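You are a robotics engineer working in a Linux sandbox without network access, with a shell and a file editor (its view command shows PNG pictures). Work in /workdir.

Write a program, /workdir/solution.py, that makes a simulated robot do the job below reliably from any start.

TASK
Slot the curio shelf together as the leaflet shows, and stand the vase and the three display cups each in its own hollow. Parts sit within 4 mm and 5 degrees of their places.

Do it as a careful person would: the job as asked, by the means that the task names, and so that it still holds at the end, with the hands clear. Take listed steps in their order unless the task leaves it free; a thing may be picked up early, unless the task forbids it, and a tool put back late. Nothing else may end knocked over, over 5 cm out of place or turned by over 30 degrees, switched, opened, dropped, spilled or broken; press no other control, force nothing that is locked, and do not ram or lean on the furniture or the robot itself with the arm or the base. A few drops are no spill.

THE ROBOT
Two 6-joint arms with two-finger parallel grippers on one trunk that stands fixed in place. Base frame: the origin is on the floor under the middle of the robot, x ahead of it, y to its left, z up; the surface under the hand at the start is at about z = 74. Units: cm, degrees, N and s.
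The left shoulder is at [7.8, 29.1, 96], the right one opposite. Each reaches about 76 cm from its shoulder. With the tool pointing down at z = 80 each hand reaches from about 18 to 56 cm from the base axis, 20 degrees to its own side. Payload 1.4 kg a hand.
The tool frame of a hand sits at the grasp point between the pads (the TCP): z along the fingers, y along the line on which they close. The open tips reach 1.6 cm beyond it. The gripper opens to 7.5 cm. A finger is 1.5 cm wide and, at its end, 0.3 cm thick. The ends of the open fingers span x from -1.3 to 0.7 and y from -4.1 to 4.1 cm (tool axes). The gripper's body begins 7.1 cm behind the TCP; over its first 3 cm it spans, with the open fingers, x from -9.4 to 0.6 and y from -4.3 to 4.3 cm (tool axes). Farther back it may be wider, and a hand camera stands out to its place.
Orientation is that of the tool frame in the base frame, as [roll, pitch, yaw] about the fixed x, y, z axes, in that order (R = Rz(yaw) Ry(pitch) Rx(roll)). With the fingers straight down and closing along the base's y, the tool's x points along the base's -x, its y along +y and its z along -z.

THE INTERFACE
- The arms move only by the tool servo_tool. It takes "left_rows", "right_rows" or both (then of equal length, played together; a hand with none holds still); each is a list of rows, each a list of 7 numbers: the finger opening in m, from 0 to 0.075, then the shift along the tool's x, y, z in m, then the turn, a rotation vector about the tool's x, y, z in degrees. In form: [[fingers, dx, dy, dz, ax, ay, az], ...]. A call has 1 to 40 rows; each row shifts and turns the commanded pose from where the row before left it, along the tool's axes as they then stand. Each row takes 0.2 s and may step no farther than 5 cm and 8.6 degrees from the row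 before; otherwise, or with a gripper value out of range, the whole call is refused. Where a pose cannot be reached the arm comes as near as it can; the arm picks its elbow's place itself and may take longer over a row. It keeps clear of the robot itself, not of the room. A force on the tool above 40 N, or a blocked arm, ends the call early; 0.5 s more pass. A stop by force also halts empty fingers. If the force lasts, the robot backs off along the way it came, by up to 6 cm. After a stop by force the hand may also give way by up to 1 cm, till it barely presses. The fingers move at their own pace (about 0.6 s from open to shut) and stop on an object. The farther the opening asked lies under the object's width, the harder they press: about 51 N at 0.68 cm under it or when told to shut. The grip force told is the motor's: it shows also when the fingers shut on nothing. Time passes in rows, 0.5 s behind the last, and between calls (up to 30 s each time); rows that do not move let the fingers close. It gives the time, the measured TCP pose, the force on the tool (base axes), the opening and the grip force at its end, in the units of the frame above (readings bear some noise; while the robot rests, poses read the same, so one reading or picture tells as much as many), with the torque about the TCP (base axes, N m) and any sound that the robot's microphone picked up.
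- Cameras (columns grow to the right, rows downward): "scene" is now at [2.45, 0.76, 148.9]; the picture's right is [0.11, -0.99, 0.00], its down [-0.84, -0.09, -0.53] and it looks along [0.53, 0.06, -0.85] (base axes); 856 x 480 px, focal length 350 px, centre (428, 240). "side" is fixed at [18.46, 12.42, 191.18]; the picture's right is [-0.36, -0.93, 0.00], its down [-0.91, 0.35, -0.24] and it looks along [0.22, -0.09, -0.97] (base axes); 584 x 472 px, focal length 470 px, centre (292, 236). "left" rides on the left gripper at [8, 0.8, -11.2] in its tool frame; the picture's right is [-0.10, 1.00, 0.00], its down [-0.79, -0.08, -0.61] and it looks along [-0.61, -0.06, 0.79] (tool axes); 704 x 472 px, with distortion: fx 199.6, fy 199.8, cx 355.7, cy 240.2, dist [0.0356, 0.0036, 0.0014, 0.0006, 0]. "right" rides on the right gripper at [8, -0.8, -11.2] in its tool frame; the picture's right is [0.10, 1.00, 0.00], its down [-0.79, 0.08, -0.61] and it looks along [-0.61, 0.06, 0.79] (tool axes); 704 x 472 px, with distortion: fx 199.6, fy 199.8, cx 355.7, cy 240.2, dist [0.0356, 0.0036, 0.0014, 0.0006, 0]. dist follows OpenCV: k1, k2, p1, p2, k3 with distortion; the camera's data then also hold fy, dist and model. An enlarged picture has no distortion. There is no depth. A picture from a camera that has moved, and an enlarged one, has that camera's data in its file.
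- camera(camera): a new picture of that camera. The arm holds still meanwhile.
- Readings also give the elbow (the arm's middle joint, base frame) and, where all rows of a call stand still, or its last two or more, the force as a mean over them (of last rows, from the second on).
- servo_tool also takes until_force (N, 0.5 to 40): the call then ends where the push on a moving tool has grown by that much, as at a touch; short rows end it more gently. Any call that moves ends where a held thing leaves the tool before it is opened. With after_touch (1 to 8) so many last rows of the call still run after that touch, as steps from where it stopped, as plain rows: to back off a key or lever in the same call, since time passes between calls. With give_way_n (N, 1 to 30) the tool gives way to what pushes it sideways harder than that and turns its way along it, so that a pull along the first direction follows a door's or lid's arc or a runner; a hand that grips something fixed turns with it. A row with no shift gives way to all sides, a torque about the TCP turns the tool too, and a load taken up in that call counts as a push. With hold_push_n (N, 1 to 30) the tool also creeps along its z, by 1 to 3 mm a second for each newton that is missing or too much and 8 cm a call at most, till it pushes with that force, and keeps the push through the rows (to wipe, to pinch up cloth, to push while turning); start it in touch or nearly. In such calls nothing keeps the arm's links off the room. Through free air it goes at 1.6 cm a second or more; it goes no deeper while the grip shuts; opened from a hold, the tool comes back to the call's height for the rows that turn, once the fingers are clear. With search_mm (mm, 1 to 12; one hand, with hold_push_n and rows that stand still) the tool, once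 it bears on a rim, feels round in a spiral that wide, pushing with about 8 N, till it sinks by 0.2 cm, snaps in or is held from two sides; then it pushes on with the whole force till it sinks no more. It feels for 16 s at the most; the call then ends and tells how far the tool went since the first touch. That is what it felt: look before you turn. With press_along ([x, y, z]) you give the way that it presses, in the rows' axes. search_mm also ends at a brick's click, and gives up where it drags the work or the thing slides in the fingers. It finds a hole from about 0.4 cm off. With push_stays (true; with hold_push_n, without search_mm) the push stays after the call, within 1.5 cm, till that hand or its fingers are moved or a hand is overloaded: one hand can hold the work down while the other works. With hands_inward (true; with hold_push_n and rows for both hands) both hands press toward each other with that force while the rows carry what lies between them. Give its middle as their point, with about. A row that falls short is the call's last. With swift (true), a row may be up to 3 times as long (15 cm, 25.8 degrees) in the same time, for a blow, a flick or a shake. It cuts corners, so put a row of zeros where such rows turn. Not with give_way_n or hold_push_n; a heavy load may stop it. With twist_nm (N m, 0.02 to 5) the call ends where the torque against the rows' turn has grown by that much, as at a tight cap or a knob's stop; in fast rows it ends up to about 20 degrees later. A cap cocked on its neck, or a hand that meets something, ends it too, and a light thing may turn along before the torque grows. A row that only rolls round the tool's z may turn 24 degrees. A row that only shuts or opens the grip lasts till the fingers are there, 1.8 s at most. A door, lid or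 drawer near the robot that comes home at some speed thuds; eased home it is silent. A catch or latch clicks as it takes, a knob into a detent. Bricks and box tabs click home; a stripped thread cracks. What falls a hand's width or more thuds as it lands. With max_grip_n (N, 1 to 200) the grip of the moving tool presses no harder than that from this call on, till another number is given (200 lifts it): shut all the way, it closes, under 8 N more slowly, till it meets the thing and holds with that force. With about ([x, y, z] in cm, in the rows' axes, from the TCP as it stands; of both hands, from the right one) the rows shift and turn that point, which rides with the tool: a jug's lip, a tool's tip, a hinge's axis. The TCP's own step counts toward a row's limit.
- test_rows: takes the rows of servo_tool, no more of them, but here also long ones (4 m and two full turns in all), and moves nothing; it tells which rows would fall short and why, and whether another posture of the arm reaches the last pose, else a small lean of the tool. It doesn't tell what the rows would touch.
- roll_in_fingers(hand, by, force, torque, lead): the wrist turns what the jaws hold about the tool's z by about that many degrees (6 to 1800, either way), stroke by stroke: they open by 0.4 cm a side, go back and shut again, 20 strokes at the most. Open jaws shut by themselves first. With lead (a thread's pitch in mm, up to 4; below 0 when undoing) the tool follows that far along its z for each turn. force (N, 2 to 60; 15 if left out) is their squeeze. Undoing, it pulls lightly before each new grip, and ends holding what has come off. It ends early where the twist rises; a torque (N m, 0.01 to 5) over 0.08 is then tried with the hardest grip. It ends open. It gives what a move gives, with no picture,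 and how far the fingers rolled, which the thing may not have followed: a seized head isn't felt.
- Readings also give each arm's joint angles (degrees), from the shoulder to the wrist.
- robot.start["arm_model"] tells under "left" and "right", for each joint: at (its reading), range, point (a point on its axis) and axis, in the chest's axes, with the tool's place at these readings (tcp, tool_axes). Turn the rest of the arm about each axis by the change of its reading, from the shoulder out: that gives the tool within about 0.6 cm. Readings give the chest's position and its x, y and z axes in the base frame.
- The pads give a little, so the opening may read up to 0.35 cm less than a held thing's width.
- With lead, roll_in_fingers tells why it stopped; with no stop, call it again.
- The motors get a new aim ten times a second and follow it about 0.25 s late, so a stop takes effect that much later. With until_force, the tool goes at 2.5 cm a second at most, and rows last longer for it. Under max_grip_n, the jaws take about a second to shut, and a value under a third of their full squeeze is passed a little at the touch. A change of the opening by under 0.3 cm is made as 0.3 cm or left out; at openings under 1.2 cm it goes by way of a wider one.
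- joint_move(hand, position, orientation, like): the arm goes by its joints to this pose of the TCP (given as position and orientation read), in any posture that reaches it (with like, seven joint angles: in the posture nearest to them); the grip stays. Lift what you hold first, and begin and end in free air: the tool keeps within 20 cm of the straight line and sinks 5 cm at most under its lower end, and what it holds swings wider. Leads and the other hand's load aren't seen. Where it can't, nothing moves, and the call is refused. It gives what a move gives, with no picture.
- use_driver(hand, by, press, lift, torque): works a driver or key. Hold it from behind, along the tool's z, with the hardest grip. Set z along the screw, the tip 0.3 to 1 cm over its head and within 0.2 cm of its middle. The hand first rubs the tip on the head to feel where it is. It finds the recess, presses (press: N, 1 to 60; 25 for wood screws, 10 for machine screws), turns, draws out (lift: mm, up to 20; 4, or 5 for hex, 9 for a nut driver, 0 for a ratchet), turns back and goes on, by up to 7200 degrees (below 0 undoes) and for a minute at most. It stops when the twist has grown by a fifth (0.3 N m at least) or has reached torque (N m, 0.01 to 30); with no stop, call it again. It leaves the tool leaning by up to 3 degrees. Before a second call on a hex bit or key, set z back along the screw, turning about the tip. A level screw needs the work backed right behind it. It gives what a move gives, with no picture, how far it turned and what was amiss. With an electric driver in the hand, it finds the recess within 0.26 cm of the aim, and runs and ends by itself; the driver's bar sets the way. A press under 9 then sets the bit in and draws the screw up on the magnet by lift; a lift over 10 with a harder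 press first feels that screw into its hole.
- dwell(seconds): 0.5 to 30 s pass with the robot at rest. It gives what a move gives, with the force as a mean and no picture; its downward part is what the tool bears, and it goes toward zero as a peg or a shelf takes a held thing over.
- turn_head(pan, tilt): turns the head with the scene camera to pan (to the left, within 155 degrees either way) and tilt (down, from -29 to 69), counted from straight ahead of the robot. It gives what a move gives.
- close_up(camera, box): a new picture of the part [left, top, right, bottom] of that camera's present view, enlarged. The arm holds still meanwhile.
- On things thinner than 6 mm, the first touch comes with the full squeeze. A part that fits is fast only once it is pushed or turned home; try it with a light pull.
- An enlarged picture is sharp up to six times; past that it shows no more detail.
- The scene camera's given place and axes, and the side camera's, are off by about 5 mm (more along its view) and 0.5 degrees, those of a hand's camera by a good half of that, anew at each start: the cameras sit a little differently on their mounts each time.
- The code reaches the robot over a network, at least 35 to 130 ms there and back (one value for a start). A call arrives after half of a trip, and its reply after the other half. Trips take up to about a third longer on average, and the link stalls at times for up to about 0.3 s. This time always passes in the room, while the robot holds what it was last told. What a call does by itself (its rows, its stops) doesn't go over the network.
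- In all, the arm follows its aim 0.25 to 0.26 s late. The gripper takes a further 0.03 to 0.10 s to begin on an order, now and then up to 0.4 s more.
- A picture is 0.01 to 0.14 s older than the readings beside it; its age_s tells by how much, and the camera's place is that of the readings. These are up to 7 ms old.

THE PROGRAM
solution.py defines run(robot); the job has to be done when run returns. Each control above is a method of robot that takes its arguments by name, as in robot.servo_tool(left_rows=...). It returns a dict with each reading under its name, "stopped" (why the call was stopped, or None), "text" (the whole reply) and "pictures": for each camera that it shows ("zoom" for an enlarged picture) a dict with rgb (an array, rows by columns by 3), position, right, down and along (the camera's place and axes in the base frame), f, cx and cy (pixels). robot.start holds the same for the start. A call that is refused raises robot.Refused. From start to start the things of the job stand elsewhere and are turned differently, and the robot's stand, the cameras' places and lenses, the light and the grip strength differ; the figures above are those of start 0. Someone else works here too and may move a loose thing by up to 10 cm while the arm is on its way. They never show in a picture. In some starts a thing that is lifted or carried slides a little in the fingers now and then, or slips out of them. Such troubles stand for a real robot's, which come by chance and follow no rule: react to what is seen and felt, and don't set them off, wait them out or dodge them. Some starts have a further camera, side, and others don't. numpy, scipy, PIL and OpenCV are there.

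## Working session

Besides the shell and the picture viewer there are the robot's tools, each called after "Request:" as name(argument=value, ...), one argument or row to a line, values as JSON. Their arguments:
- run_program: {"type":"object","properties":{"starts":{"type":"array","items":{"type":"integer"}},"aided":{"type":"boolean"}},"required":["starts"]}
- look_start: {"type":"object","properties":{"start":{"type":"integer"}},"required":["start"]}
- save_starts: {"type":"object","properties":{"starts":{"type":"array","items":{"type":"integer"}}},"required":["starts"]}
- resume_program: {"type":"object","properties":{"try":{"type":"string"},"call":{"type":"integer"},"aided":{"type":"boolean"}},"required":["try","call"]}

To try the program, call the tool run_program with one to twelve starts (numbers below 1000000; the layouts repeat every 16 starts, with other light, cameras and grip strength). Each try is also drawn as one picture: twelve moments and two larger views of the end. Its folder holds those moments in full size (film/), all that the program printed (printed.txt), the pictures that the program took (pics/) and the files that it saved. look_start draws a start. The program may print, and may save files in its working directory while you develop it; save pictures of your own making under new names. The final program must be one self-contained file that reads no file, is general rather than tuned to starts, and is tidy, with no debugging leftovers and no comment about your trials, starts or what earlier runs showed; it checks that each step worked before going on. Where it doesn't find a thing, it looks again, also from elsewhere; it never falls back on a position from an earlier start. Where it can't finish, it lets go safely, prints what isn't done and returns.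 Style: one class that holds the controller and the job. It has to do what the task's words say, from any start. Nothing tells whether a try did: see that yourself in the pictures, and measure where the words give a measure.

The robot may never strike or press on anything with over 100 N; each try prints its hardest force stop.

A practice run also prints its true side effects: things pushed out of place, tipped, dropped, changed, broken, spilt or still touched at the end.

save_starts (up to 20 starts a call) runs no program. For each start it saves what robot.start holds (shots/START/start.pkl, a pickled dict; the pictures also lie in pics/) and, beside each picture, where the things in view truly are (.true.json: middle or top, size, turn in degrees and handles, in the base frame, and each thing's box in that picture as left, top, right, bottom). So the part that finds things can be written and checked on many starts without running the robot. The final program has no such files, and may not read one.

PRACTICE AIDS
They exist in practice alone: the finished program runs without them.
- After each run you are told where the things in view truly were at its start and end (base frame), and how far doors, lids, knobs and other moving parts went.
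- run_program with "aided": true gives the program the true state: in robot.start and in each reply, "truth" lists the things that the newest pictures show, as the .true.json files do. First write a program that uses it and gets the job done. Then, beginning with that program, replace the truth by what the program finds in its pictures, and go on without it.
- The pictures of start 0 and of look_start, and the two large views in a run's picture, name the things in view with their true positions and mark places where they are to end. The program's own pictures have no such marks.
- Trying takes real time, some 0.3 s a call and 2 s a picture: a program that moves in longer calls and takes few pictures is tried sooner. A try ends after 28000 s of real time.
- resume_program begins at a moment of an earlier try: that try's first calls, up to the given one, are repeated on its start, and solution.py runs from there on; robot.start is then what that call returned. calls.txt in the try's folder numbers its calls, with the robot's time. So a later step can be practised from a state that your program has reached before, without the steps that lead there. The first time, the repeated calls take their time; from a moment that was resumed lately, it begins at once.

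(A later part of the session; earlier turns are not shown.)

Request:
run_program(
  starts=[214,215,216,217,218,219,220,221,222,223,224,228],
  aided=false,
)

```text
start 214: the program ran to its end; ended at 1181 s after 570 calls; force stops 0; side effects: none; picture: runs/039_start214/film.png
truly, at the start (base frame, cm): shelf plinth middle [56.4, 7.8, 75.3], turned -82.0 degrees; short upright middle [44.9, -17.8, 79.0], turned -85.0 degrees; short upright middle [45.4, -23.8, 79.0], turned -85.0 degrees; short upright middle [46.0, -29.8, 79.0], turned -85.0 degrees; short upright middle [54.4, -16.9, 79.0], turned -85.0 degrees; short upright middle [55.0, -22.9, 79.0], turned -85.0 degrees; tall upright middle [55.5, -28.9, 82.6], turned -85.0 degrees; medium shelf board middle [30.0, 24.4, 74.6], turned -86.0 degrees; display cup middle [39.2, 29.3, 75.5], turned 60.0 degrees; long shelf board middle [42.1, 4.8, 74.6], turned -87.0 degrees; display cup middle [43.6, 45.2, 75.5], turned -166.0 degrees; short shelf board middle [30.8, -1.2, 74.6], turned -99.0 degrees; display cup middle [64.6, 38.1, 75.5], turned 144.0 degrees; bud vase middle [72.2, 31.1, 78.8], turned 90.0 degrees; notched bearer middle [46.5, -52.2, 75.0], turned 0.0 degrees; drip pan middle [46.5, -41.5, 75.1], turned 0.0 degrees
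truly, at the end (base frame, cm): shelf plinth middle [56.4, 7.8, 75.3], turned -82.0 degrees; short upright middle [54.6, 21.2, 79.6], turned -83.0 degrees; short upright middle [55.7, 13.3, 86.8], turned -83.0 degrees; short upright middle [57.7, -0.9, 94.0], turned -83.0 degrees; short upright middle [56.5, 7.3, 79.6], turned -82.0 degrees; short upright middle [56.3, 9.0, 94.0], turned -83.0 degrees; tall upright middle [58.3, -5.6, 83.2], turned -82.0 degrees; medium shelf board middle [55.6, 14.2, 83.2], turned -82.0 degrees; display cup middle [55.1, 17.4, 85.0], turned -18.0 degrees; long shelf board middle [57.1, 3.9, 90.4], turned -82.0 degrees; display cup middle [57.0, 4.1, 92.2], turned 88.0 degrees; short shelf board middle [57.0, 4.1, 97.6], turned -82.0 degrees; display cup middle [57.0, 3.9, 99.4], turned 102.0 degrees; bud vase middle [57.5, 0.8, 81.0], turned 65.0 degrees

start 215: the program ran to its end; ended at 1149 s after 557 calls; force stops 0; side effects: none; picture: runs/039_start215/film.png
truly, at the start (base frame, cm): shelf plinth middle [56.7, -2.1, 75.3], turned -77.0 degrees; short upright middle [43.5, -26.5, 79.0], turned -98.0 degrees; short upright middle [42.7, -32.4, 79.0], turned -98.0 degrees; short upright middle [41.9, -38.3, 79.0], turned -98.0 degrees; short upright middle [53.0, -27.7, 79.0], turned -98.0 degrees; short upright middle [52.2, -33.7, 79.0], turned -98.0 degrees; tall upright middle [51.4, -39.6, 82.6], turned -98.0 degrees; medium shelf board middle [30.8, 9.2, 74.6], turned -93.0 degrees; display cup middle [38.8, 23.6, 75.5], turned -150.0 degrees; long shelf board middle [40.0, 3.7, 74.6], turned -87.0 degrees; display cup middle [32.8, 33.2, 75.5], turned -109.0 degrees; short shelf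 board middle [29.0, -13.8, 74.6], turned 91.0 degrees; display cup middle [61.1, 27.8, 75.5], turned 41.0 degrees; bud vase middle [48.0, 24.6, 78.8], turned 24.0 degrees; slotted block middle [47.5, -33.0, 75.0], turned -98.0 degrees; drip pan middle [46.5, -51.5, 75.1], turned 0.0 degrees
truly, at the end (base frame, cm): shelf plinth middle [56.7, -2.1, 75.3], turned -77.0 degrees; short upright middle [53.6, 11.0, 79.6], turned -76.0 degrees; short upright middle [56.4, -1.0, 94.0], turned -77.0 degrees; short upright middle [58.7, -10.7, 94.0], turned -76.0 degrees; short upright middle [56.8, -2.7, 79.6], turned -77.0 degrees; short upright middle [55.4, 3.2, 86.8], turned -77.0 degrees; tall upright middle [59.8, -15.3, 83.2], turned -76.0 degrees; medium shelf board middle [55.2, 4.2, 83.2], turned -77.0 degrees; display cup middle [54.5, 7.4, 85.0], turned 146.0 degrees; long shelf board middle [57.6, -6.0, 90.4], turned -76.0 degrees; display cup middle [57.6, -5.8, 92.2], turned 158.0 degrees; short shelf board middle [57.5, -5.8, 97.6], turned 103.0 degrees; display cup middle [57.6, -5.8, 99.4], turned -17.0 degrees; bud vase middle [58.4, -9.0, 81.0], turned -50.0 degrees

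start 216: the program ran to its end; ended at 1350 s after 640 calls; force stops 0; side effects: none; picture: runs/039_start216/film.png
truly, at the start (base frame, cm): shelf plinth middle [55.1, 14.4, 75.3], turned -99.0 degrees; short upright middle [34.8, -11.9, 79.0], turned -76.0 degrees; short upright middle [36.3, -17.7, 79.0], turned -76.0 degrees; short upright middle [37.8, -23.5, 79.0], turned -76.0 degrees; short upright middle [44.1, -9.5, 79.0], turned -76.0 degrees; short upright middle [45.6, -15.3, 79.0], turned -76.0 degrees; tall upright middle [47.1, -21.1, 82.6], turned -76.0 degrees; medium shelf board middle [32.0, 27.6, 74.6], turned 83.0 degrees; display cup middle [33.7, 51.8, 75.5], turned 29.0 degrees; long shelf board middle [41.3, 21.6, 74.6], turned -92.0 degrees; display cup middle [57.1, 41.8, 75.5], turned 175.0 degrees; short shelf board middle [33.0, 9.0, 74.6], turned -92.0 degrees; display cup middle [60.6, 54.3, 75.5], turned 47.0 degrees; bud vase middle [41.9, 51.0, 78.8], turned -19.0 degrees; notched bearer middle [46.5, -47.2, 75.0], turned 0.0 degrees; drip pan middle [46.5, -36.5, 75.1], turned 0.0 degrees
truly, at the end (base frame, cm): shelf plinth middle [55.1, 14.4, 75.3], turned -99.0 degrees; short upright middle [55.0, 13.9, 79.6], turned -99.0 degrees; short upright middle [53.7, 5.7, 94.0], turned -99.0 degrees; short upright middle [55.9, 19.9, 86.8], turned -99.0 degrees; short upright middle [57.2, 27.8, 79.6], turned -99.0 degrees; short upright middle [55.2, 15.6, 94.0], turned -99.0 degrees; tall upright middle [52.9, 1.1, 83.2], turned -99.0 degrees; medium shelf board middle [56.1, 20.9, 83.2], turned -99.0 degrees; display cup middle [56.7, 24.1, 85.0], turned -52.0 degrees; long shelf board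 middle [54.4, 10.4, 90.4], turned -99.0 degrees; display cup middle [54.4, 10.6, 92.2], turned 131.0 degrees; short shelf board middle [54.4, 10.7, 97.6], turned -99.0 degrees; display cup middle [54.4, 10.6, 99.4], turned -31.0 degrees; bud vase middle [54.0, 7.5, 81.0], turned -117.0 degrees
Setback: the short upright 2 isn't where it was.

start 217: the program ran to its end; ended at 1417 s after 665 calls; force stops 0; side effects: none; picture: runs/039_start217/film.png
truly, at the start (base frame, cm): shelf plinth middle [62.6, 2.3, 75.3], turned -87.0 degrees; short upright middle [38.5, -26.4, 79.0], turned -93.0 degrees; short upright middle [38.1, -32.4, 79.0], turned -93.0 degrees; short upright middle [37.8, -38.4, 79.0], turned -93.0 degrees; short upright middle [48.0, -26.9, 79.0], turned -93.0 degrees; short upright middle [47.7, -32.9, 79.0], turned -93.0 degrees; tall upright middle [47.4, -38.9, 82.6], turned -93.0 degrees; medium shelf board middle [39.6, 10.1, 74.6], turned -90.0 degrees; display cup middle [61.1, 29.0, 75.5], turned -64.0 degrees; long shelf board middle [49.5, -2.4, 74.6], turned -78.0 degrees; display cup middle [69.0, 23.7, 75.5], turned 85.0 degrees; short shelf board middle [37.2, -12.1, 74.6], turned -79.0 degrees; display cup middle [72.2, 32.2, 75.5], turned 121.0 degrees; bud vase middle [45.6, 31.3, 78.8], turned -1.0 degrees; slotted block middle [42.9, -32.7, 75.0], turned -93.0 degrees
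truly, at the end (base frame, cm): shelf plinth middle [62.6, 2.3, 75.3], turned -87.0 degrees; short upright middle [61.9, 15.8, 79.6], turned -87.0 degrees; short upright middle [62.3, 7.8, 86.8], turned -87.0 degrees; short upright middle [63.0, -6.4, 94.0], turned -87.0 degrees; short upright middle [62.6, 1.9, 79.6], turned -87.0 degrees; short upright middle [62.5, 3.6, 94.0], turned -87.0 degrees; tall upright middle [63.3, -11.1, 83.2], turned -87.0 degrees; medium shelf board middle [62.3, 8.9, 83.2], turned -87.0 degrees; display cup middle [62.2, 12.1, 85.0], turned -119.0 degrees; long shelf board middle [62.8, -1.7, 90.4], turned -87.0 degrees; display cup middle [62.8, -1.5, 92.2], turned 96.0 degrees; short shelf board middle [62.7, -1.5, 97.6], turned -87.0 degrees; display cup middle [62.8, -1.5, 99.4], turned 160.0 degrees; bud vase middle [63.0, -4.8, 81.0], turned -89.0 degrees
Setback: the vase isn't where it was.

start 218: the program ran to its end; ended at 1203 s after 579 calls; force stops 0; side effects: none; picture: runs/039_start218/film.png
truly, at the start (base frame, cm): shelf plinth middle [55.0, 6.0, 75.3], turned -79.0 degrees; short upright middle [44.8, -20.4, 79.0], turned -78.0 degrees; short upright middle [46.1, -26.3, 79.0], turned -78.0 degrees; short upright middle [47.3, -32.2, 79.0], turned -78.0 degrees; short upright middle [54.2, -18.4, 79.0], turned -78.0 degrees; short upright middle [55.4, -24.3, 79.0], turned -78.0 degrees; tall upright middle [56.7, -30.2, 82.6], turned -78.0 degrees; medium shelf board middle [32.0, 20.5, 74.6], turned -85.0 degrees; display cup middle [41.8, 28.9, 75.5], turned -66.0 degrees; long shelf board middle [40.8, 4.6, 74.6], turned -92.0 degrees; display cup middle [69.9, 27.7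, 75.5], turned -15.0 degrees; short shelf board middle [31.7, -13.5, 74.6], turned -89.0 degrees; display cup middle [50.6, 28.9, 75.5], turned -50.0 degrees; bud vase middle [64.8, 40.2, 78.8], turned 72.0 degrees; drip pan middle [46.5, -46.5, 75.1], turned 0.0 degrees; notched bearer middle [46.5, -57.2, 75.0], turned 0.0 degrees
truly, at the end (base frame, cm): shelf plinth middle [55.0, 6.0, 75.3], turned -79.0 degrees; short upright middle [52.5, 19.3, 79.6], turned -79.0 degrees; short upright middle [54.8, 7.2, 94.0], turned -80.0 degrees; short upright middle [53.9, 11.5, 86.8], turned -79.0 degrees; short upright middle [55.1, 5.6, 79.6], turned -80.0 degrees; short upright middle [56.6, -2.6, 94.0], turned -80.0 degrees; tall upright middle [57.5, -7.3, 83.2], turned -79.0 degrees; medium shelf board middle [53.8, 12.4, 83.2], turned -79.0 degrees; display cup middle [53.2, 15.7, 85.0], turned -27.0 degrees; long shelf board middle [55.7, 2.1, 90.4], turned -80.0 degrees; display cup middle [55.7, 2.2, 92.2], turned -13.0 degrees; short shelf board middle [55.7, 2.3, 97.6], turned -80.0 degrees; display cup middle [55.6, 2.3, 99.4], turned -27.0 degrees; bud vase middle [56.3, -1.0, 81.0], turned 35.0 degrees

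start 219: the program ran to its end; ended at 1050 s after 531 calls; force stops 0; side effects: none; picture: runs/039_start219/film.png
truly, at the start (base frame, cm): shelf plinth middle [53.0, 14.0, 75.3], turned -90.0 degrees; short upright middle [53.1, -11.1, 79.0], turned -94.0 degrees; short upright middle [52.6, -17.1, 79.0], turned -94.0 degrees; short upright middle [52.2, -23.1, 79.0], turned -94.0 degrees; short upright middle [62.7, -11.9, 79.0], turned -94.0 degrees; short upright middle [62.2, -17.8, 79.0], turned -94.0 degrees; tall upright middle [61.8, -23.8, 82.6], turned -94.0 degrees; medium shelf board middle [33.0, 17.1, 74.6], turned -101.0 degrees; display cup middle [42.2, 24.3, 75.5], turned -83.0 degrees; long shelf board middle [64.0, 12.0, 74.6], turned 90.0 degrees; display cup middle [35.7, 51.8, 75.5], turned -35.0 degrees; short shelf board middle [32.8, -5.3, 74.6], turned -76.0 degrees; display cup middle [48.4, 39.4, 75.5], turned 125.0 degrees; bud vase middle [62.4, 43.3, 78.8], turned 124.0 degrees; notched bearer middle [46.5, -47.2, 75.0], turned 0.0 degrees; notched bearer middle [46.5, -51.5, 75.0], turned 0.0 degrees
truly, at the end (base frame, cm): shelf plinth middle [53.0, 14.0, 75.3], turned -90.0 degrees; short upright middle [53.0, 27.5, 79.6], turned -90.0 degrees; short upright middle [53.0, 13.5, 79.6], turned -90.0 degrees; short upright middle [53.0, 19.5, 86.8], turned -90.0 degrees; short upright middle [61.7, -5.5, 75.7], turned 86.0 degrees; short upright middle [62.1, -17.7, 79.0], turned -94.0 degrees; tall upright middle [53.0, 0.5, 83.2], turned -90.0 degrees; medium shelf board middle [53.0, 20.5, 83.2], turned -90.0 degrees; display cup middle [52.9, 23.7, 85.0], turned -90.0 degrees; long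 shelf board middle [53.0, 10.0, 90.4], turned -90.0 degrees; display cup middle [53.1, 10.2, 92.2], turned -165.0 degrees; short shelf board middle [32.8, -5.3, 74.6], turned -76.0 degrees; display cup middle [48.4, 39.4, 75.5], turned 125.0 degrees; bud vase middle [53.0, 6.9, 81.0], turned 90.0 degrees
Setback: the left arm stopped: stopped in row 6 (left hand): the held thing left the tool; the commanded pose is now the measured one.
Setback: the short upright 2 is out of reach.
Setback: the short upright 2 is out of reach.
Setback: the short upright 2 is out of reach.
Setback: the short upright 2 is out of reach.
Setback: the short upright 2 is out of reach.
Setback: the short upright 2 is out of reach.
Setback: the short upright 2 is out of reach.
Setback: the short upright 2 is out of reach.
Setback: the short upright 2 is out of reach.
Setback: the short upright 2 is out of reach.
Setback: the short upright 2 is out of reach.
Setback: the short upright 2 is out of reach.
Setback: the short upright 2 is out of reach.
Setback: the short upright 2 is out of reach.
Setback: the short upright 2 is out of reach.
Setback: the short upright 2 is out of reach.
Setback: the short upright 2 is out of reach.
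Setback: the short upright 2 is out of reach.
Not in place: short upright, short upright, short board, red cup

start 220: the program ran to its end; ended at 1357 s after 640 calls; force stops 0; side effects: none; picture: runs/039_start220/film.png
truly, at the start (base frame, cm): shelf plinth middle [49.4, 7.3, 75.3], turned 93.0 degrees; short upright middle [39.8, -17.5, 79.0], turned -74.0 degrees; short upright middle [41.4, -23.3, 79.0], turned -74.0 degrees; short upright middle [43.1, -29.0, 79.0], turned -74.0 degrees; short upright middle [49.1, -14.9, 79.0], turned -74.0 degrees; short upright middle [50.7, -20.7, 79.0], turned -74.0 degrees; tall upright middle [52.3, -26.5, 82.6], turned -74.0 degrees; medium shelf board middle [22.3, 10.0, 74.6], turned -106.0 degrees; display cup middle [42.0, 29.8, 75.5], turned -32.0 degrees; long shelf board middle [36.0, 3.5, 74.6], turned -91.0 degrees; display cup middle [29.8, 41.4, 75.5], turned -80.0 degrees; short shelf board middle [20.1, -9.2, 74.6], turned -103.0 degrees; display cup middle [48.2, 44.0, 75.5], turned -143.0 degrees; bud vase middle [51.3, 34.1, 78.8], turned 152.0 degrees; drip pan middle [36.5, -46.5, 75.1], turned 0.0 degrees; notched bearer middle [36.5, -57.2, 75.0], turned 0.0 degrees
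truly, at the end (base frame, cm): shelf plinth middle [49.4, 7.3, 75.3], turned 93.0 degrees; short upright middle [49.0, 16.1, 94.0], turned -87.0 degrees; short upright middle [49.7, 1.8, 86.8], turned -87.0 degrees; short upright middle [49.4, 7.8, 79.6], turned -87.0 degrees; short upright middle [50.2, -6.2, 79.6], turned -87.0 degrees; short upright middle [49.5, 6.1, 94.0], turned -87.0 degrees; tall upright middle [48.6, 20.8, 83.2], turned -87.0 degrees; medium shelf board middle [49.8, 0.8, 83.2], turned 94.0 degrees; display cup middle [50.1, -2.6, 85.0], turned -98.0 degrees; long shelf board middle [49.2, 11.2, 90.4], turned 93.0 degrees; display cup middle [49.3, 11.0, 92.2], turned 176.0 degrees; short shelf board middle [49.3, 11.1, 97.6], turned -87.0 degrees; display cup middle [49.2, 11.0, 99.4], turned 132.0 degrees; bud vase middle [49.1, 14.3, 81.0], turned 145.0 degrees

start 221: the program ran to its end; ended at 1348 s after 633 calls; force stops 0; side effects: none; picture: runs/039_start221/film.png
truly, at the start (base frame, cm): shelf plinth middle [59.8, 11.2, 75.3], turned -91.0 degrees; short upright middle [42.1, -12.1, 79.0], turned -84.0 degrees; short upright middle [42.7, -18.1, 79.0], turned -84.0 degrees; short upright middle [43.4, -24.0, 79.0], turned -84.0 degrees; short upright middle [51.6, -11.1, 79.0], turned -84.0 degrees; short upright middle [52.3, -17.1, 79.0], turned -84.0 degrees; tall upright middle [52.9, -23.0, 82.6], turned -84.0 degrees; medium shelf board middle [35.8, 25.6, 74.6], turned -94.0 degrees; display cup middle [49.8, 28.2, 75.5], turned -87.0 degrees; long shelf board middle [47.1, 11.4, 74.6], turned -94.0 degrees; display cup middle [63.9, 47.4, 75.5], turned 11.0 degrees; short shelf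 board middle [37.3, 6.6, 74.6], turned -100.0 degrees; display cup middle [62.9, 36.6, 75.5], turned -169.0 degrees; bud vase middle [48.1, 48.1, 78.8], turned -41.0 degrees; notched bearer middle [51.5, -47.2, 75.0], turned 0.0 degrees; notched bearer middle [51.5, -51.5, 75.0], turned 0.0 degrees
truly, at the end (base frame, cm): shelf plinth middle [59.8, 11.2, 75.3], turned -91.0 degrees; short upright middle [60.0, 24.7, 79.6], turned -91.0 degrees; short upright middle [59.8, 12.4, 94.0], turned -91.0 degrees; short upright middle [59.8, 16.7, 86.8], turned -91.0 degrees; short upright middle [59.8, 10.7, 79.6], turned -91.0 degrees; short upright middle [59.7, 2.4, 94.0], turned -91.0 degrees; tall upright middle [59.6, -2.2, 83.2], turned -91.0 degrees; medium shelf board middle [59.9, 17.7, 83.2], turned -91.0 degrees; display cup middle [60.0, 21.0, 85.0], turned -115.0 degrees; long shelf board middle [59.8, 7.2, 90.4], turned -91.0 degrees; display cup middle [59.8, 7.4, 92.2], turned -46.0 degrees; short shelf board middle [59.8, 7.4, 97.6], turned -91.0 degrees; display cup middle [59.6, 7.4, 99.4], turned 165.0 degrees; bud vase middle [59.7, 4.2, 81.0], turned -134.0 degrees
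Setback: the left arm stopped: stopped in row 5 (left hand): the held thing left the tool; the commanded pose is now the measured one.

start 222: the program ran to its end; ended at 1409 s after 663 calls; force stops 0; side effects: none; picture: runs/039_start222/film.png
truly, at the start (base frame, cm): shelf plinth middle [50.2, 11.7, 75.3], turned 104.0 degrees; short upright middle [47.8, -10.8, 79.0], turned -96.0 degrees; short upright middle [47.2, -16.8, 79.0], turned -96.0 degrees; short upright middle [46.6, -22.7, 79.0], turned -96.0 degrees; short upright middle [57.3, -11.7, 79.0], turned -96.0 degrees; short upright middle [56.7, -17.7, 79.0], turned -96.0 degrees; tall upright middle [56.2, -23.7, 82.6], turned -96.0 degrees; medium shelf board middle [26.0, 24.9, 74.6], turned -89.0 degrees; display cup middle [25.9, 54.2, 75.5], turned -167.0 degrees; long shelf board middle [48.5, 38.5, 74.6], turned -162.0 degrees; display cup middle [40.3, 50.7, 75.5], turned 106.0 degrees; short shelf board middle [32.7, -1.0, 74.6], turned 57.0 degrees; display cup middle [56.3, 52.3, 75.5], turned 93.0 degrees; bud vase middle [31.0, 40.8, 78.8], turned 22.0 degrees; drip pan middle [41.5, -36.5, 75.1], turned 0.0 degrees; notched bearer middle [41.5, -47.2, 75.0], turned 0.0 degrees
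truly, at the end (base frame, cm): shelf plinth middle [50.2, 11.7, 75.3], turned 104.0 degrees; short upright middle [53.5, -1.4, 79.6], turned -76.0 degrees; short upright middle [51.6, 6.4, 86.8], turned -76.0 degrees; short upright middle [48.1, 20.3, 94.0], turned -76.0 degrees; short upright middle [50.1, 12.2, 79.6], turned -76.0 degrees; short upright middle [50.6, 10.5, 94.0], turned -76.0 degrees; tall upright middle [46.9, 24.8, 83.2], turned -76.0 degrees; medium shelf board middle [51.8, 5.4, 83.2], turned 104.0 degrees; display cup middle [52.6, 2.2, 85.0], turned 77.0 degrees; long shelf board middle [49.3, 15.6, 90.4], turned 104.0 degrees; display cup middle [49.3, 15.3, 92.2], turned 5.0 degrees; short shelf board middle [49.4, 15.4, 97.6], turned -76.0 degrees; display cup middle [49.3, 15.3, 99.4], turned 12.0 degrees; bud vase middle [48.6, 18.5, 81.0], turned -33.0 degrees
Setback: the long board isn't where it was.

start 223: the program ran to its end; ended at 1153 s after 557 calls; force stops 0; side effects: none; picture: runs/039_start223/film.png
truly, at the start (base frame, cm): shelf plinth middle [51.5, 7.6, 75.3], turned -79.0 degrees; short upright middle [43.7, -14.4, 79.0], turned -91.0 degrees; short upright middle [43.5, -20.4, 79.0], turned -91.0 degrees; short upright middle [43.4, -26.4, 79.0], turned -91.0 degrees; short upright middle [53.3, -14.6, 79.0], turned -91.0 degrees; short upright middle [53.1, -20.6, 79.0], turned -91.0 degrees; tall upright middle [53.0, -26.6, 82.6], turned -91.0 degrees; medium shelf board middle [33.4, 31.8, 74.6], turned 177.0 degrees; display cup middle [57.5, 30.3, 75.5], turned 22.0 degrees; long shelf board middle [36.5, 2.8, 74.6], turned -86.0 degrees; display cup middle [40.9, 46.3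, 75.5], turned -6.0 degrees; short shelf board middle [28.2, -15.7, 74.6], turned 89.0 degrees; display cup middle [28.3, 43.0, 75.5], turned -160.0 degrees; bud vase middle [54.9, 40.4, 78.8], turned 80.0 degrees; drip pan middle [41.5, -41.5, 75.1], turned 0.0 degrees; notched bearer middle [41.5, -52.2, 75.0], turned 0.0 degrees
truly, at the end (base frame, cm): shelf plinth middle [51.5, 7.6, 75.3], turned -79.0 degrees; short upright middle [48.8, 20.8, 79.6], turned -79.0 degrees; short upright middle [50.4, 13.0, 86.8], turned -79.0 degrees; short upright middle [53.1, -1.0, 94.0], turned -79.0 degrees; short upright middle [51.6, 7.1, 79.6], turned -78.0 degrees; short upright middle [51.2, 8.8, 94.0], turned -79.0 degrees; tall upright middle [54.1, -5.6, 83.2], turned -79.0 degrees; medium shelf board middle [50.2, 14.0, 83.2], turned -79.0 degrees; display cup middle [49.5, 17.1, 85.0], turned 24.0 degrees; long shelf board middle [52.2, 3.7, 90.4], turned -79.0 degrees; display cup middle [52.3, 3.8, 92.2], turned -101.0 degrees; short shelf board middle [52.1, 3.9, 97.6], turned 101.0 degrees; display cup middle [52.1, 3.9, 99.4], turned 100.0 degrees; bud vase middle [52.9, 0.8, 81.0], turned 64.0 degrees

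start 224: the program ran to its end; ended at 3860 s after 1539 calls; force stops 0; side effects: none; picture: runs/039_start224/film.png
truly, at the start (base frame, cm): shelf plinth middle [55.1, 16.6, 75.3], turned -93.0 degrees; short upright middle [44.3, -11.9, 79.0], turned -84.0 degrees; short upright middle [44.9, -17.8, 79.0], turned -84.0 degrees; short upright middle [45.5, -23.8, 79.0], turned -84.0 degrees; short upright middle [53.9, -10.9, 79.0], turned -84.0 degrees; short upright middle [54.5, -16.9, 79.0], turned -84.0 degrees; tall upright middle [55.1, -22.8, 82.6], turned -84.0 degrees; medium shelf board middle [31.5, 29.3, 74.6], turned -85.0 degrees; display cup middle [50.7, 42.1, 75.5], turned 132.0 degrees; long shelf board middle [41.9, 14.9, 74.6], turned -97.0 degrees; display cup middle [66.2, 53.4, 75.5], turned 97.0 degrees; short shelf board middle [32.9, -7.0, 74.6], turned -66.0 degrees; display cup middle [40.0, 46.5, 75.5], turned 42.0 degrees; bud vase middle [64.1, 42.1, 78.8], turned 5.0 degrees; notched bearer middle [46.5, -47.2, 75.0], turned 0.0 degrees; drip pan middle [46.5, -36.5, 75.1], turned 0.0 degrees
truly, at the end (base frame, cm): shelf plinth middle [55.1, 16.6, 75.3], turned -93.0 degrees; short upright middle [55.7, 30.0, 79.6], turned -93.0 degrees; short upright middle [55.3, 22.0, 86.8], turned -93.0 degrees; short upright middle [55.1, 17.7, 94.0], turned -92.0 degrees; short upright middle [55.0, 16.0, 79.6], turned -93.0 degrees; short upright middle [54.7, 7.7, 94.0], turned -92.0 degrees; tall upright middle [54.4, 3.1, 83.2], turned -93.0 degrees; medium shelf board middle [55.3, 23.0, 83.2], turned -93.0 degrees; display cup middle [55.4, 26.3, 85.0], turned 100.0 degrees; long shelf board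 middle [54.9, 12.5, 90.4], turned -93.0 degrees; display cup middle [34.3, 3.9, 75.5], turned 55.0 degrees; short shelf board middle [54.8, 12.7, 97.6], turned -92.0 degrees; display cup middle [54.7, 12.7, 99.4], turned -47.0 degrees; bud vase middle [54.8, 9.7, 81.0], turned -29.0 degrees
Setback: the yellow cup isn't where it was.
Setback: the yellow cup is out of reach.
Setback: the yellow cup is out of reach.
Setback: the yellow cup is out of reach.
Setback: the yellow cup is out of reach.
Setback: the yellow cup is out of reach.
Setback: the yellow cup is out of reach.
Setback: the yellow cup is out of reach.
Setback: the yellow cup is out of reach.
Setback: the yellow cup is out of reach.
Setback: the yellow cup doesn't get into its place.
Setback: the yellow cup doesn't get into its place.
Setback: the yellow cup doesn't get into its place.
Not in place: yellow cup

start 228: the program ran to its end; ended at 1815 s after 804 calls; force stops 0; side effects: none; picture: runs/039_start228/film.png
truly, at the start (base frame, cm): shelf plinth middle [60.1, 18.4, 75.3], turned 92.0 degrees; short upright middle [43.8, -10.4, 79.0], turned -83.0 degrees; short upright middle [44.5, -16.4, 79.0], turned -83.0 degrees; short upright middle [45.1, -22.3, 79.0], turned -83.0 degrees; short upright middle [53.3, -9.3, 79.0], turned -83.0 degrees; short upright middle [54.0, -15.3, 79.0], turned -83.0 degrees; tall upright middle [54.7, -21.3, 82.6], turned -83.0 degrees; medium shelf board middle [38.5, 28.9, 74.6], turned -91.0 degrees; display cup middle [35.3, 46.6, 75.5], turned 167.0 degrees; long shelf board middle [48.0, 20.8, 74.6], turned -97.0 degrees; display cup middle [53.2, 51.9, 75.5], turned 99.0 degrees; short shelf board middle [42.3, 1.6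, 74.6], turned 166.0 degrees; display cup middle [51.5, 43.9, 75.5], turned 75.0 degrees; bud vase middle [81.2, 45.4, 78.8], turned 18.0 degrees; notched bearer middle [51.5, -47.2, 75.0], turned 0.0 degrees; drip pan middle [51.5, -36.5, 75.1], turned 0.0 degrees
truly, at the end (base frame, cm): shelf plinth middle [60.1, 18.4, 75.3], turned 92.0 degrees; short upright middle [60.7, 4.9, 79.6], turned -87.0 degrees; short upright middle [60.3, 12.9, 86.8], turned -88.0 degrees; short upright middle [59.7, 27.2, 94.0], turned -88.0 degrees; short upright middle [60.1, 18.9, 79.6], turned -88.0 degrees; short upright middle [60.0, 17.2, 94.0], turned -88.0 degrees; tall upright middle [59.5, 31.9, 83.2], turned -88.0 degrees; medium shelf board middle [60.3, 11.9, 83.2], turned 93.0 degrees; display cup middle [60.6, 8.7, 85.0], turned 61.0 degrees; long shelf board middle [59.9, 22.4, 90.4], turned 92.0 degrees; display cup middle [59.9, 22.3, 92.2], turned 34.0 degrees; short shelf board middle [59.8, 22.3, 97.6], turned -88.0 degrees; display cup middle [59.9, 22.3, 99.4], turned 83.0 degrees; bud vase middle [81.2, 45.4, 78.8], turned 18.0 degrees
Setback: the left hand doesn't get to the vase.
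Setback: the left hand doesn't get to the vase.
Setback: the left hand doesn't get to the vase.
Setback: the left hand doesn't get to the vase.
Setback: the left hand doesn't get to the vase.
Setback: the left hand doesn't get to the vase.
Setback: the left hand doesn't get to the vase.
Setback: the left hand doesn't get to the vase.
Setback: the left hand doesn't get to the vase.
Setback: the left hand doesn't get to the vase.
Setback: the left hand doesn't get to the vase.
Setback: the left hand doesn't get to the vase.
Setback: the left hand doesn't get to the vase.
Setback: the left hand doesn't get to the vase.
Setback: the left hand doesn't get to the vase.
Setback: the left hand doesn't get to the vase.
Not in place: vase
```

```bash
cd /workdir; ls runs/039_start228 | head; ls runs/039_start228/pics | wc -l; head -5 runs/039_start228/calls.txt | cut -c1-300; cat src/g_plan.py
```

```text
calls.txt
film
film.png
pics
printed.txt
solution.py
932
1 4.3 s servo_tool
2 8.7 s servo_tool
3 10.0 s turn_head
4 10.0 s camera
5 10.1 s close_up

    # ------------------------------------------------------------------ planning

    def arm_balls(self, side, joints, opening):
        """The centres of balls that fill the hand, the forearm and the wrist, at true angles."""
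        frames = self.stand(side) @ arm_frames(SIDES[side], joints)
        elbow, forearm_end = (frames[..., k, None, :3, 3] for k in (2, 3))
        return np.concatenate([carry(frames[..., -1, :, :], hand_balls(opening)),
                               elbow + np.linspace(0, 1, 5)[:, None] * (forearm_end - elbow),
                               carry(frames[..., 3, :, :], WRIST_BALLS)], -2)

    def strain(self, side, hands, slack=0):
        """The joint angles for hand poses, and a cost that grows toward the arm's limits."""
        joints, spare = self.true_joints(side, hands)
        margin = np.minimum(joints - LOWEST, HIGHEST - joints).min(-1)
        cost = (np.exp((9 - np.maximum(margin, 9)) / 6) + 3 * np.exp(-np.maximum(spare, 0) / 2)
                + np.maximum(-spare, 0))
        return joints, np.where((margin > 9) & (spare + slack > 0.2), cost, np.inf)

    def awkwardness(self, side, parts, holds, obstacles, stations):
        """For each part pose and grip, the cost of working there; endless where the arm can't."""
        hands = parts[:, None] @ [g.pose for g in holds]
        up, back, slack = np.transpose(stations)
        joints, costs = self.strain(side, shift(z=up) @ hands[:, :, None] @ shift(z=-back), slack)
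        costs = costs.max(-1)
        apart = [offset(snag, hands) / np.repeat([15, 15 * DEGREE], 3)
                 for snag in self.arms[side].snags]
        costs += 1.5 * sum(np.exp(-dot(step, step)) for step in apart) ** 2
        reached = np.nonzero(np.isfinite(costs))
        openings = np.array([[g.opening] for g in holds])[reached[1]]
        balls = self.arm_balls(side, joints[reached], openings)
        gaps = clearance(balls, obstacles, 7.5) - ARM_RADII
        crowding = (np.maximum(1 - gaps.min(1) / ARM_MARGINS, 0) ** 2).sum(1)
        costs[reached] += np.where((gaps / ARM_MARGINS).min((1, 2)) > 0.15, crowding, np.inf)
        return costs

    def taking_costs(self, name, holds, extra=(), without=(), stretch=0):
        """For each hand, the cost of taking a part where it lies by each of these grips; also
        with extra solids about, without some other parts, or with so much more reach."""
        stations, costs = np.add(TAKING_LOW if name in BOARDS else TAKING, stretch * Z), {}
        for side in SIDES:
            obstacles = self.obstacles(side, [name, *without]) + list(extra)
            reaching = self.awkwardness(side, self.pose(name)[None], holds, obstacles, stations)[0]
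            costs[side] = reaching + [g.cost for g in holds]
        return costs

    def easiest(self, name, holds, **changes):
        """The hand and the grip among these that get at a part best, if any does."""
        costs = self.taking_costs(name, holds, **changes)
        side = min(SIDES, key=lambda side: costs[side].min())
        return (side, holds[costs[side].argmin()]) if np.isfinite(costs[side].min()) else None

    def gets_blocked(self, name, solids):
        """Whether these solids, once there, would keep the hands from a part."""
        return self.easiest(name, GRIPS[name]) and not self.easiest(name, GRIPS[name], extra=solids)

    def blocker(self, name):
        """A part that the hands can take, and without which they would get at this one."""
        return next((other for other in self.waiting(GRIPS)
                     if self.easiest(name, GRIPS[name], without=[other])
                     and self.easiest(other, GRIPS[other])), None)

    def headroom(self, side, name, grip):
        """From how high over its way a hand can take a first look at a part that it is to take."""
        part, obstacles = self.pose(name)[None], self.obstacles(side, [name])
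        for up in [] if self.parent[name] in SIDES else [5, 2.5]:
            stations = [(up, 4.5, 3), (up, 7.5, 4)]
            if np.isfinite(self.awkwardness(side, part, [grip], obstacles, stations)):
                return up
        return 0

    def placing_costs(self, side, name, poses, holds, slotted):
        """For each of these poses of a part and each grip, the cost of putting it there."""
        return self.awkwardness(side, poses, holds, self.obstacles(side, [name]),
                                SLOTTING if slotted and name not in VESSELS else SETTING_DOWN)

    def present_grip(self, name):
        """The grip in which a hand holds a part, as last seen. A vessel is let lean a little
        where that keeps the hand's camera higher than its foot."""
        pose, foot = inv(self.local[name]), shift(*feet(name)[0])
        if name in VESSELS:
            camera = carry(inv(foot) @ pose, BALL_CENTRES[-1])[0, 2] - BALL_RADII[-1, 0]
            pose = foot @ turn(pose[:3, 1], np.clip(4.4 * (1 - camera), 0, 10)) @ inv(foot) @ pose
        return regripped(self.arms[self.parent[name]].grip, pose)

    def watching_pose(self, side, name):
        """Where a free hand best sees the other one's part, across that one's line of sight."""
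        spot = shift(*carry(self.pose(name), feet(name)).mean(0))
        obstacles = padded(self.obstacles(side, ()) + self.arm_solids(OTHER[side]), 4)
        costs = self.awkwardness(side, spot[None], WATCHES, obstacles, [(0, 0, 0), (0, 3, 0)])[0]
        points, blinds = self.points(name), self.blinds(f"{side} camera", [name])
        sight = unit((spot - self.pose(f"{OTHER[side]} camera"))[:3, 3])
        for k in np.flatnonzero(np.isfinite(costs)):
            eye = (WATCHES[k].pose @ CAMERA_MOUNTS[side])[:3, 3]
            costs[k] += (4 * (unit(eye) @ sight) ** 2 + norm(eye) / 25
                         + 4 * hidden(spot[:3, 3] + eye, points, blinds).mean())
        return spot @ WATCHES[costs.argmin()].pose if np.isfinite(costs.min()) else None

    def rest_options(self, name, shunned):
        """Sets of poses in which a held part can be put aside, the best first: their base, the
        poses, and a cost for crowding. As a last resort it is set down the way it hangs."""
        if name in UPRIGHTS and "rack" in self.local and "rack" not in shunned:
            seats = np.array([pose for _, base, pose in self.seats_for(name) if base == "rack"])
            poses = self.pose("rack") @ seats.reshape(-1, 1, 4, 4) @ symmetries(name)
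            yield "rack", poses.reshape(-1, 4, 4), 0
        cloud, obstacles = SHAPES[name].cloud, self.obstacles(self.parent[name], [name])
        room = cv2.distanceTransform(self.bare, cv2.DIST_L2, 3)
        ground = TABLE_GRID[::2, ::2][room[::2, ::2] > 2.5]
        ground = ground[np.argsort(norm(ground[:, :2] - HANDY, axis=1))[:400]]
        spots = (shift(*ground.T)[:, None] @ turn(Z, np.arange(0, 360, 15))).reshape(-1, 4, 4)
        hanging = turn(Y, 180) @ self.local[name]
        for rest in safe_rests(name) + [shift(z=-carry(hanging, cloud)[:, 2].min()) @ hanging]:
            poses = spots @ rest
            points = carry(poses, cloud)
            gaps = np.minimum(lookup(room, (points - TABLE_GRID[0, 0])[..., 1::-1]),
                              clearance(points, obstacles[1:], 4)).min(1)
            yield None, poses[gaps > 1.2], (4 - gaps[gaps > 1.2]) ** 2 / 3

    def free_spot(self, name, shunned):
        """Where a hand best puts its part aside, well away from the shunned parts: the rack or
        the table, and the pose there."""
        side, grip = self.parent[name], self.present_grip(name)
        for base, poses, crowding in self.rest_options(name, shunned):
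            for other in shunned:
                crowding += np.maximum(20 - norm((poses - self.pose(other))[:, :2, 3], axis=1), 0)
            costs = (self.placing_costs(side, name, poses, [grip], base)[:, 0]
                     + norm(poses[:, :2, 3] - HANDY, axis=1) / 15 + crowding)
            spots = []
            while len(spots) < 10 and np.isfinite(costs).any():
                best = poses[costs.argmin()]
                spots.append((costs.min() + 2 * min(self.onward_cost(name, best), 20), best))
                apart, angle = norm(offset(best, poses).reshape(-1, 2, 3), axis=2).T
                costs[apart < 7 if name in VESSELS else angle < 0.4] = np.inf
            if spots:
                return base, inv(self.pose(base)) @ min(spots, key=lambda spot: spot[0])[1]
        raise RuntimeError(f"there is no free spot for the {name}")

    def onward_cost(self, name, pose):
        """The cost of bringing a held part to its place, once it has been put down here."""
        steps = [step for step in self.open_steps() if name in parts_for(step)]
        if not steps or "plinth" not in self.local:
            return 0
        held = self.local[name], self.parent[name]
        self.put(name, pose)
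        cost = self.plan(name, self.pose("plinth") @ seat(steps[0])).cost
        self.put(name, *held)
        return cost

    def meeting(self, name, side, given, taken):
        """The cheapest pose of a part at which it can pass from this hand to the other."""
        count, rng = 1200, np.random.default_rng(1)
        turns = rng.normal(0, 1.6, (count, 3))
        parts = twist(np.c_[rng.uniform((28, -14, 88), (42, 14, 108), (count, 3)), turns])
        arms = (side, given), (OTHER[side], taken)
        ways = [self.strain(s, parts[:, None] @ g.pose @ shift(z=[0, -7])) for s, g in arms]
        costs = sum(cost.max(1) + ((joints[:, 0, 4:] - [90, 0]) ** 2).sum(1) / 130 ** 2
                    for joints, cost in ways) + (parts[:, 2, 3] - 88) / 25
        best = np.argsort(costs)[:40]
        ours, theirs = [self.arm_balls(s, joints[best], g.opening)
                        for (s, g), (joints, _) in zip(arms, ways)]
        obstacles = self.obstacles(side, [name])
        gaps = [clearance(balls, obstacles, 10) for balls in (ours, theirs)]
        gaps += [norm(a[:, 0, -7:, None] - b[:, 0, None], axis=-1) - ARM_RADII[-1]
                 for a, b in ((ours, theirs), (theirs, ours))]
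        gap = (np.hstack(gaps) - ARM_RADII).min((1, 2))
        costs = costs[best] + np.where(gap > 2.5, np.maximum(1 - gap / 6, 0) * 2, np.inf)
        return costs.min(), parts[best[costs.argmin()]]

    def plan(self, name, target):
        """The best way to bring a part to its target: the hand and grip that take it or hold
        it, and for a hand-over the other hand's grip and the pose at which they meet."""
        holds, holder = GRIPS[name], self.parent[name]
        if holder in SIDES:
            firsts, taking = [self.present_grip(name)], {holder: np.zeros(1)}
        else:
            firsts, taking = holds, self.taking_costs(name, holds)
        plans, ends = [], target @ symmetries(name)

        def placing(side, candidates):
            return self.placing_costs(side, name, ends, candidates, True).min(0)

        def promising(cost):
            return cost + HAND_OVER_COST + LEAST_MEETING_COST < min(plan.cost for plan in plans)

        for side, costs in taking.items():
            costs = costs + placing(side, firsts)
            plans.append(SimpleNamespace(cost=costs.min(), side=side, grip=firsts[costs.argmin()],
                                         next_grip=None))
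        for side, costs in taking.items():
            if not promising(costs.min()):
                continue
            some = np.argsort(costs)[:min(40, np.isfinite(costs).sum())]
            onward = [g.cost for g in holds] + placing(OTHER[side], holds)
            pairs = costs[some, None] + clashes([firsts[k] for k in some], holds) + onward
            for i, k in zip(*np.unravel_index(np.argsort(pairs, None)[:150], pairs.shape)):
                if promising(pairs[i, k]):
                    cost, where = self.meeting(name, side, firsts[some[i]], holds[k])
                    plans.append(SimpleNamespace(
                        cost=pairs[i, k] + HAND_OVER_COST + cost, side=side, grip=firsts[some[i]],
                        next_grip=holds[k], meeting=where))
        return min(plans, key=lambda plan: plan.cost)

    def waypoints(self, side, joints):
        """Joint angles above and behind these, by which an arm can come or go."""
        arm = self.arms[side]
        upward = (PARKED - joints) * [0, 1, 1, 1, 0, 0]
        raised = joints + np.outer([0, 0.12, 0.25, 0.5, 1], upward)
        tool = self.hand_model(side, joints, arm.bias)
        shifts = np.array([(0, 0, 6), (0, 0, 13), (0, 0, 22), (-8, 0, 3), (-13, 0, 0.5),
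                           (-15, 0, 7), (0, 9 * arm.sign, 5), -10 * tool[:3, 2]])
        moved, costs = self.strain(side, shift(*shifts.T) @ tool)
        return np.vstack([raised, moved[np.isfinite(costs)] - arm.bias[:6]])

    def path(self, side, goal):
        """Corners, in joint angles, of a short way to the goal that keeps well clear of things.
        The vase is also kept low, since it rolls far if it falls."""
        arm, cargo = self.arms[side], self.cargo(side)
        obstacles = self.obstacles(side, self.family(side)) + self.arm_solids(OTHER[side])

        def cost(starts, ends):
            joints = np.linspace(*np.broadcast_arrays(starts, ends), 20, axis=-2)
            load = carry(self.hand_model(side, joints, arm.bias), cargo)
            balls = self.arm_balls(side, joints + arm.bias[:6], self.reading[f"{side}_width"])
            gaps = np.minimum((clearance(balls, obstacles, 9) - ARM_RADII).min(-1),
                              clearance(load, obstacles, 5).min(-1, initial=5))
            length = norm((ends - starts) * [1, 1, 0.7, 0.5, 0.4, 0.3], axis=-1)
            crowding = (np.maximum(4.5 - gaps, 0) ** 4).mean(-1) / 3
            if "vase" in self.family(side):
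                crowding += (((load[..., 2].max(-1) - TABLE) / 17) ** 4).mean(-1)
            return length * (1 + crowding) + 500 * (gaps < 0).sum(-1)

        firsts, lasts = self.waypoints(side, arm.aim), self.waypoints(side, goal)
        total = cost(arm.aim, firsts)[:, None] + cost(lasts, goal) + cost(firsts[:, None], lasts)
        first, last = np.unravel_index(total.argmin(), total.shape)
        return [arm.aim, firsts[first], lasts[last], goal]
```

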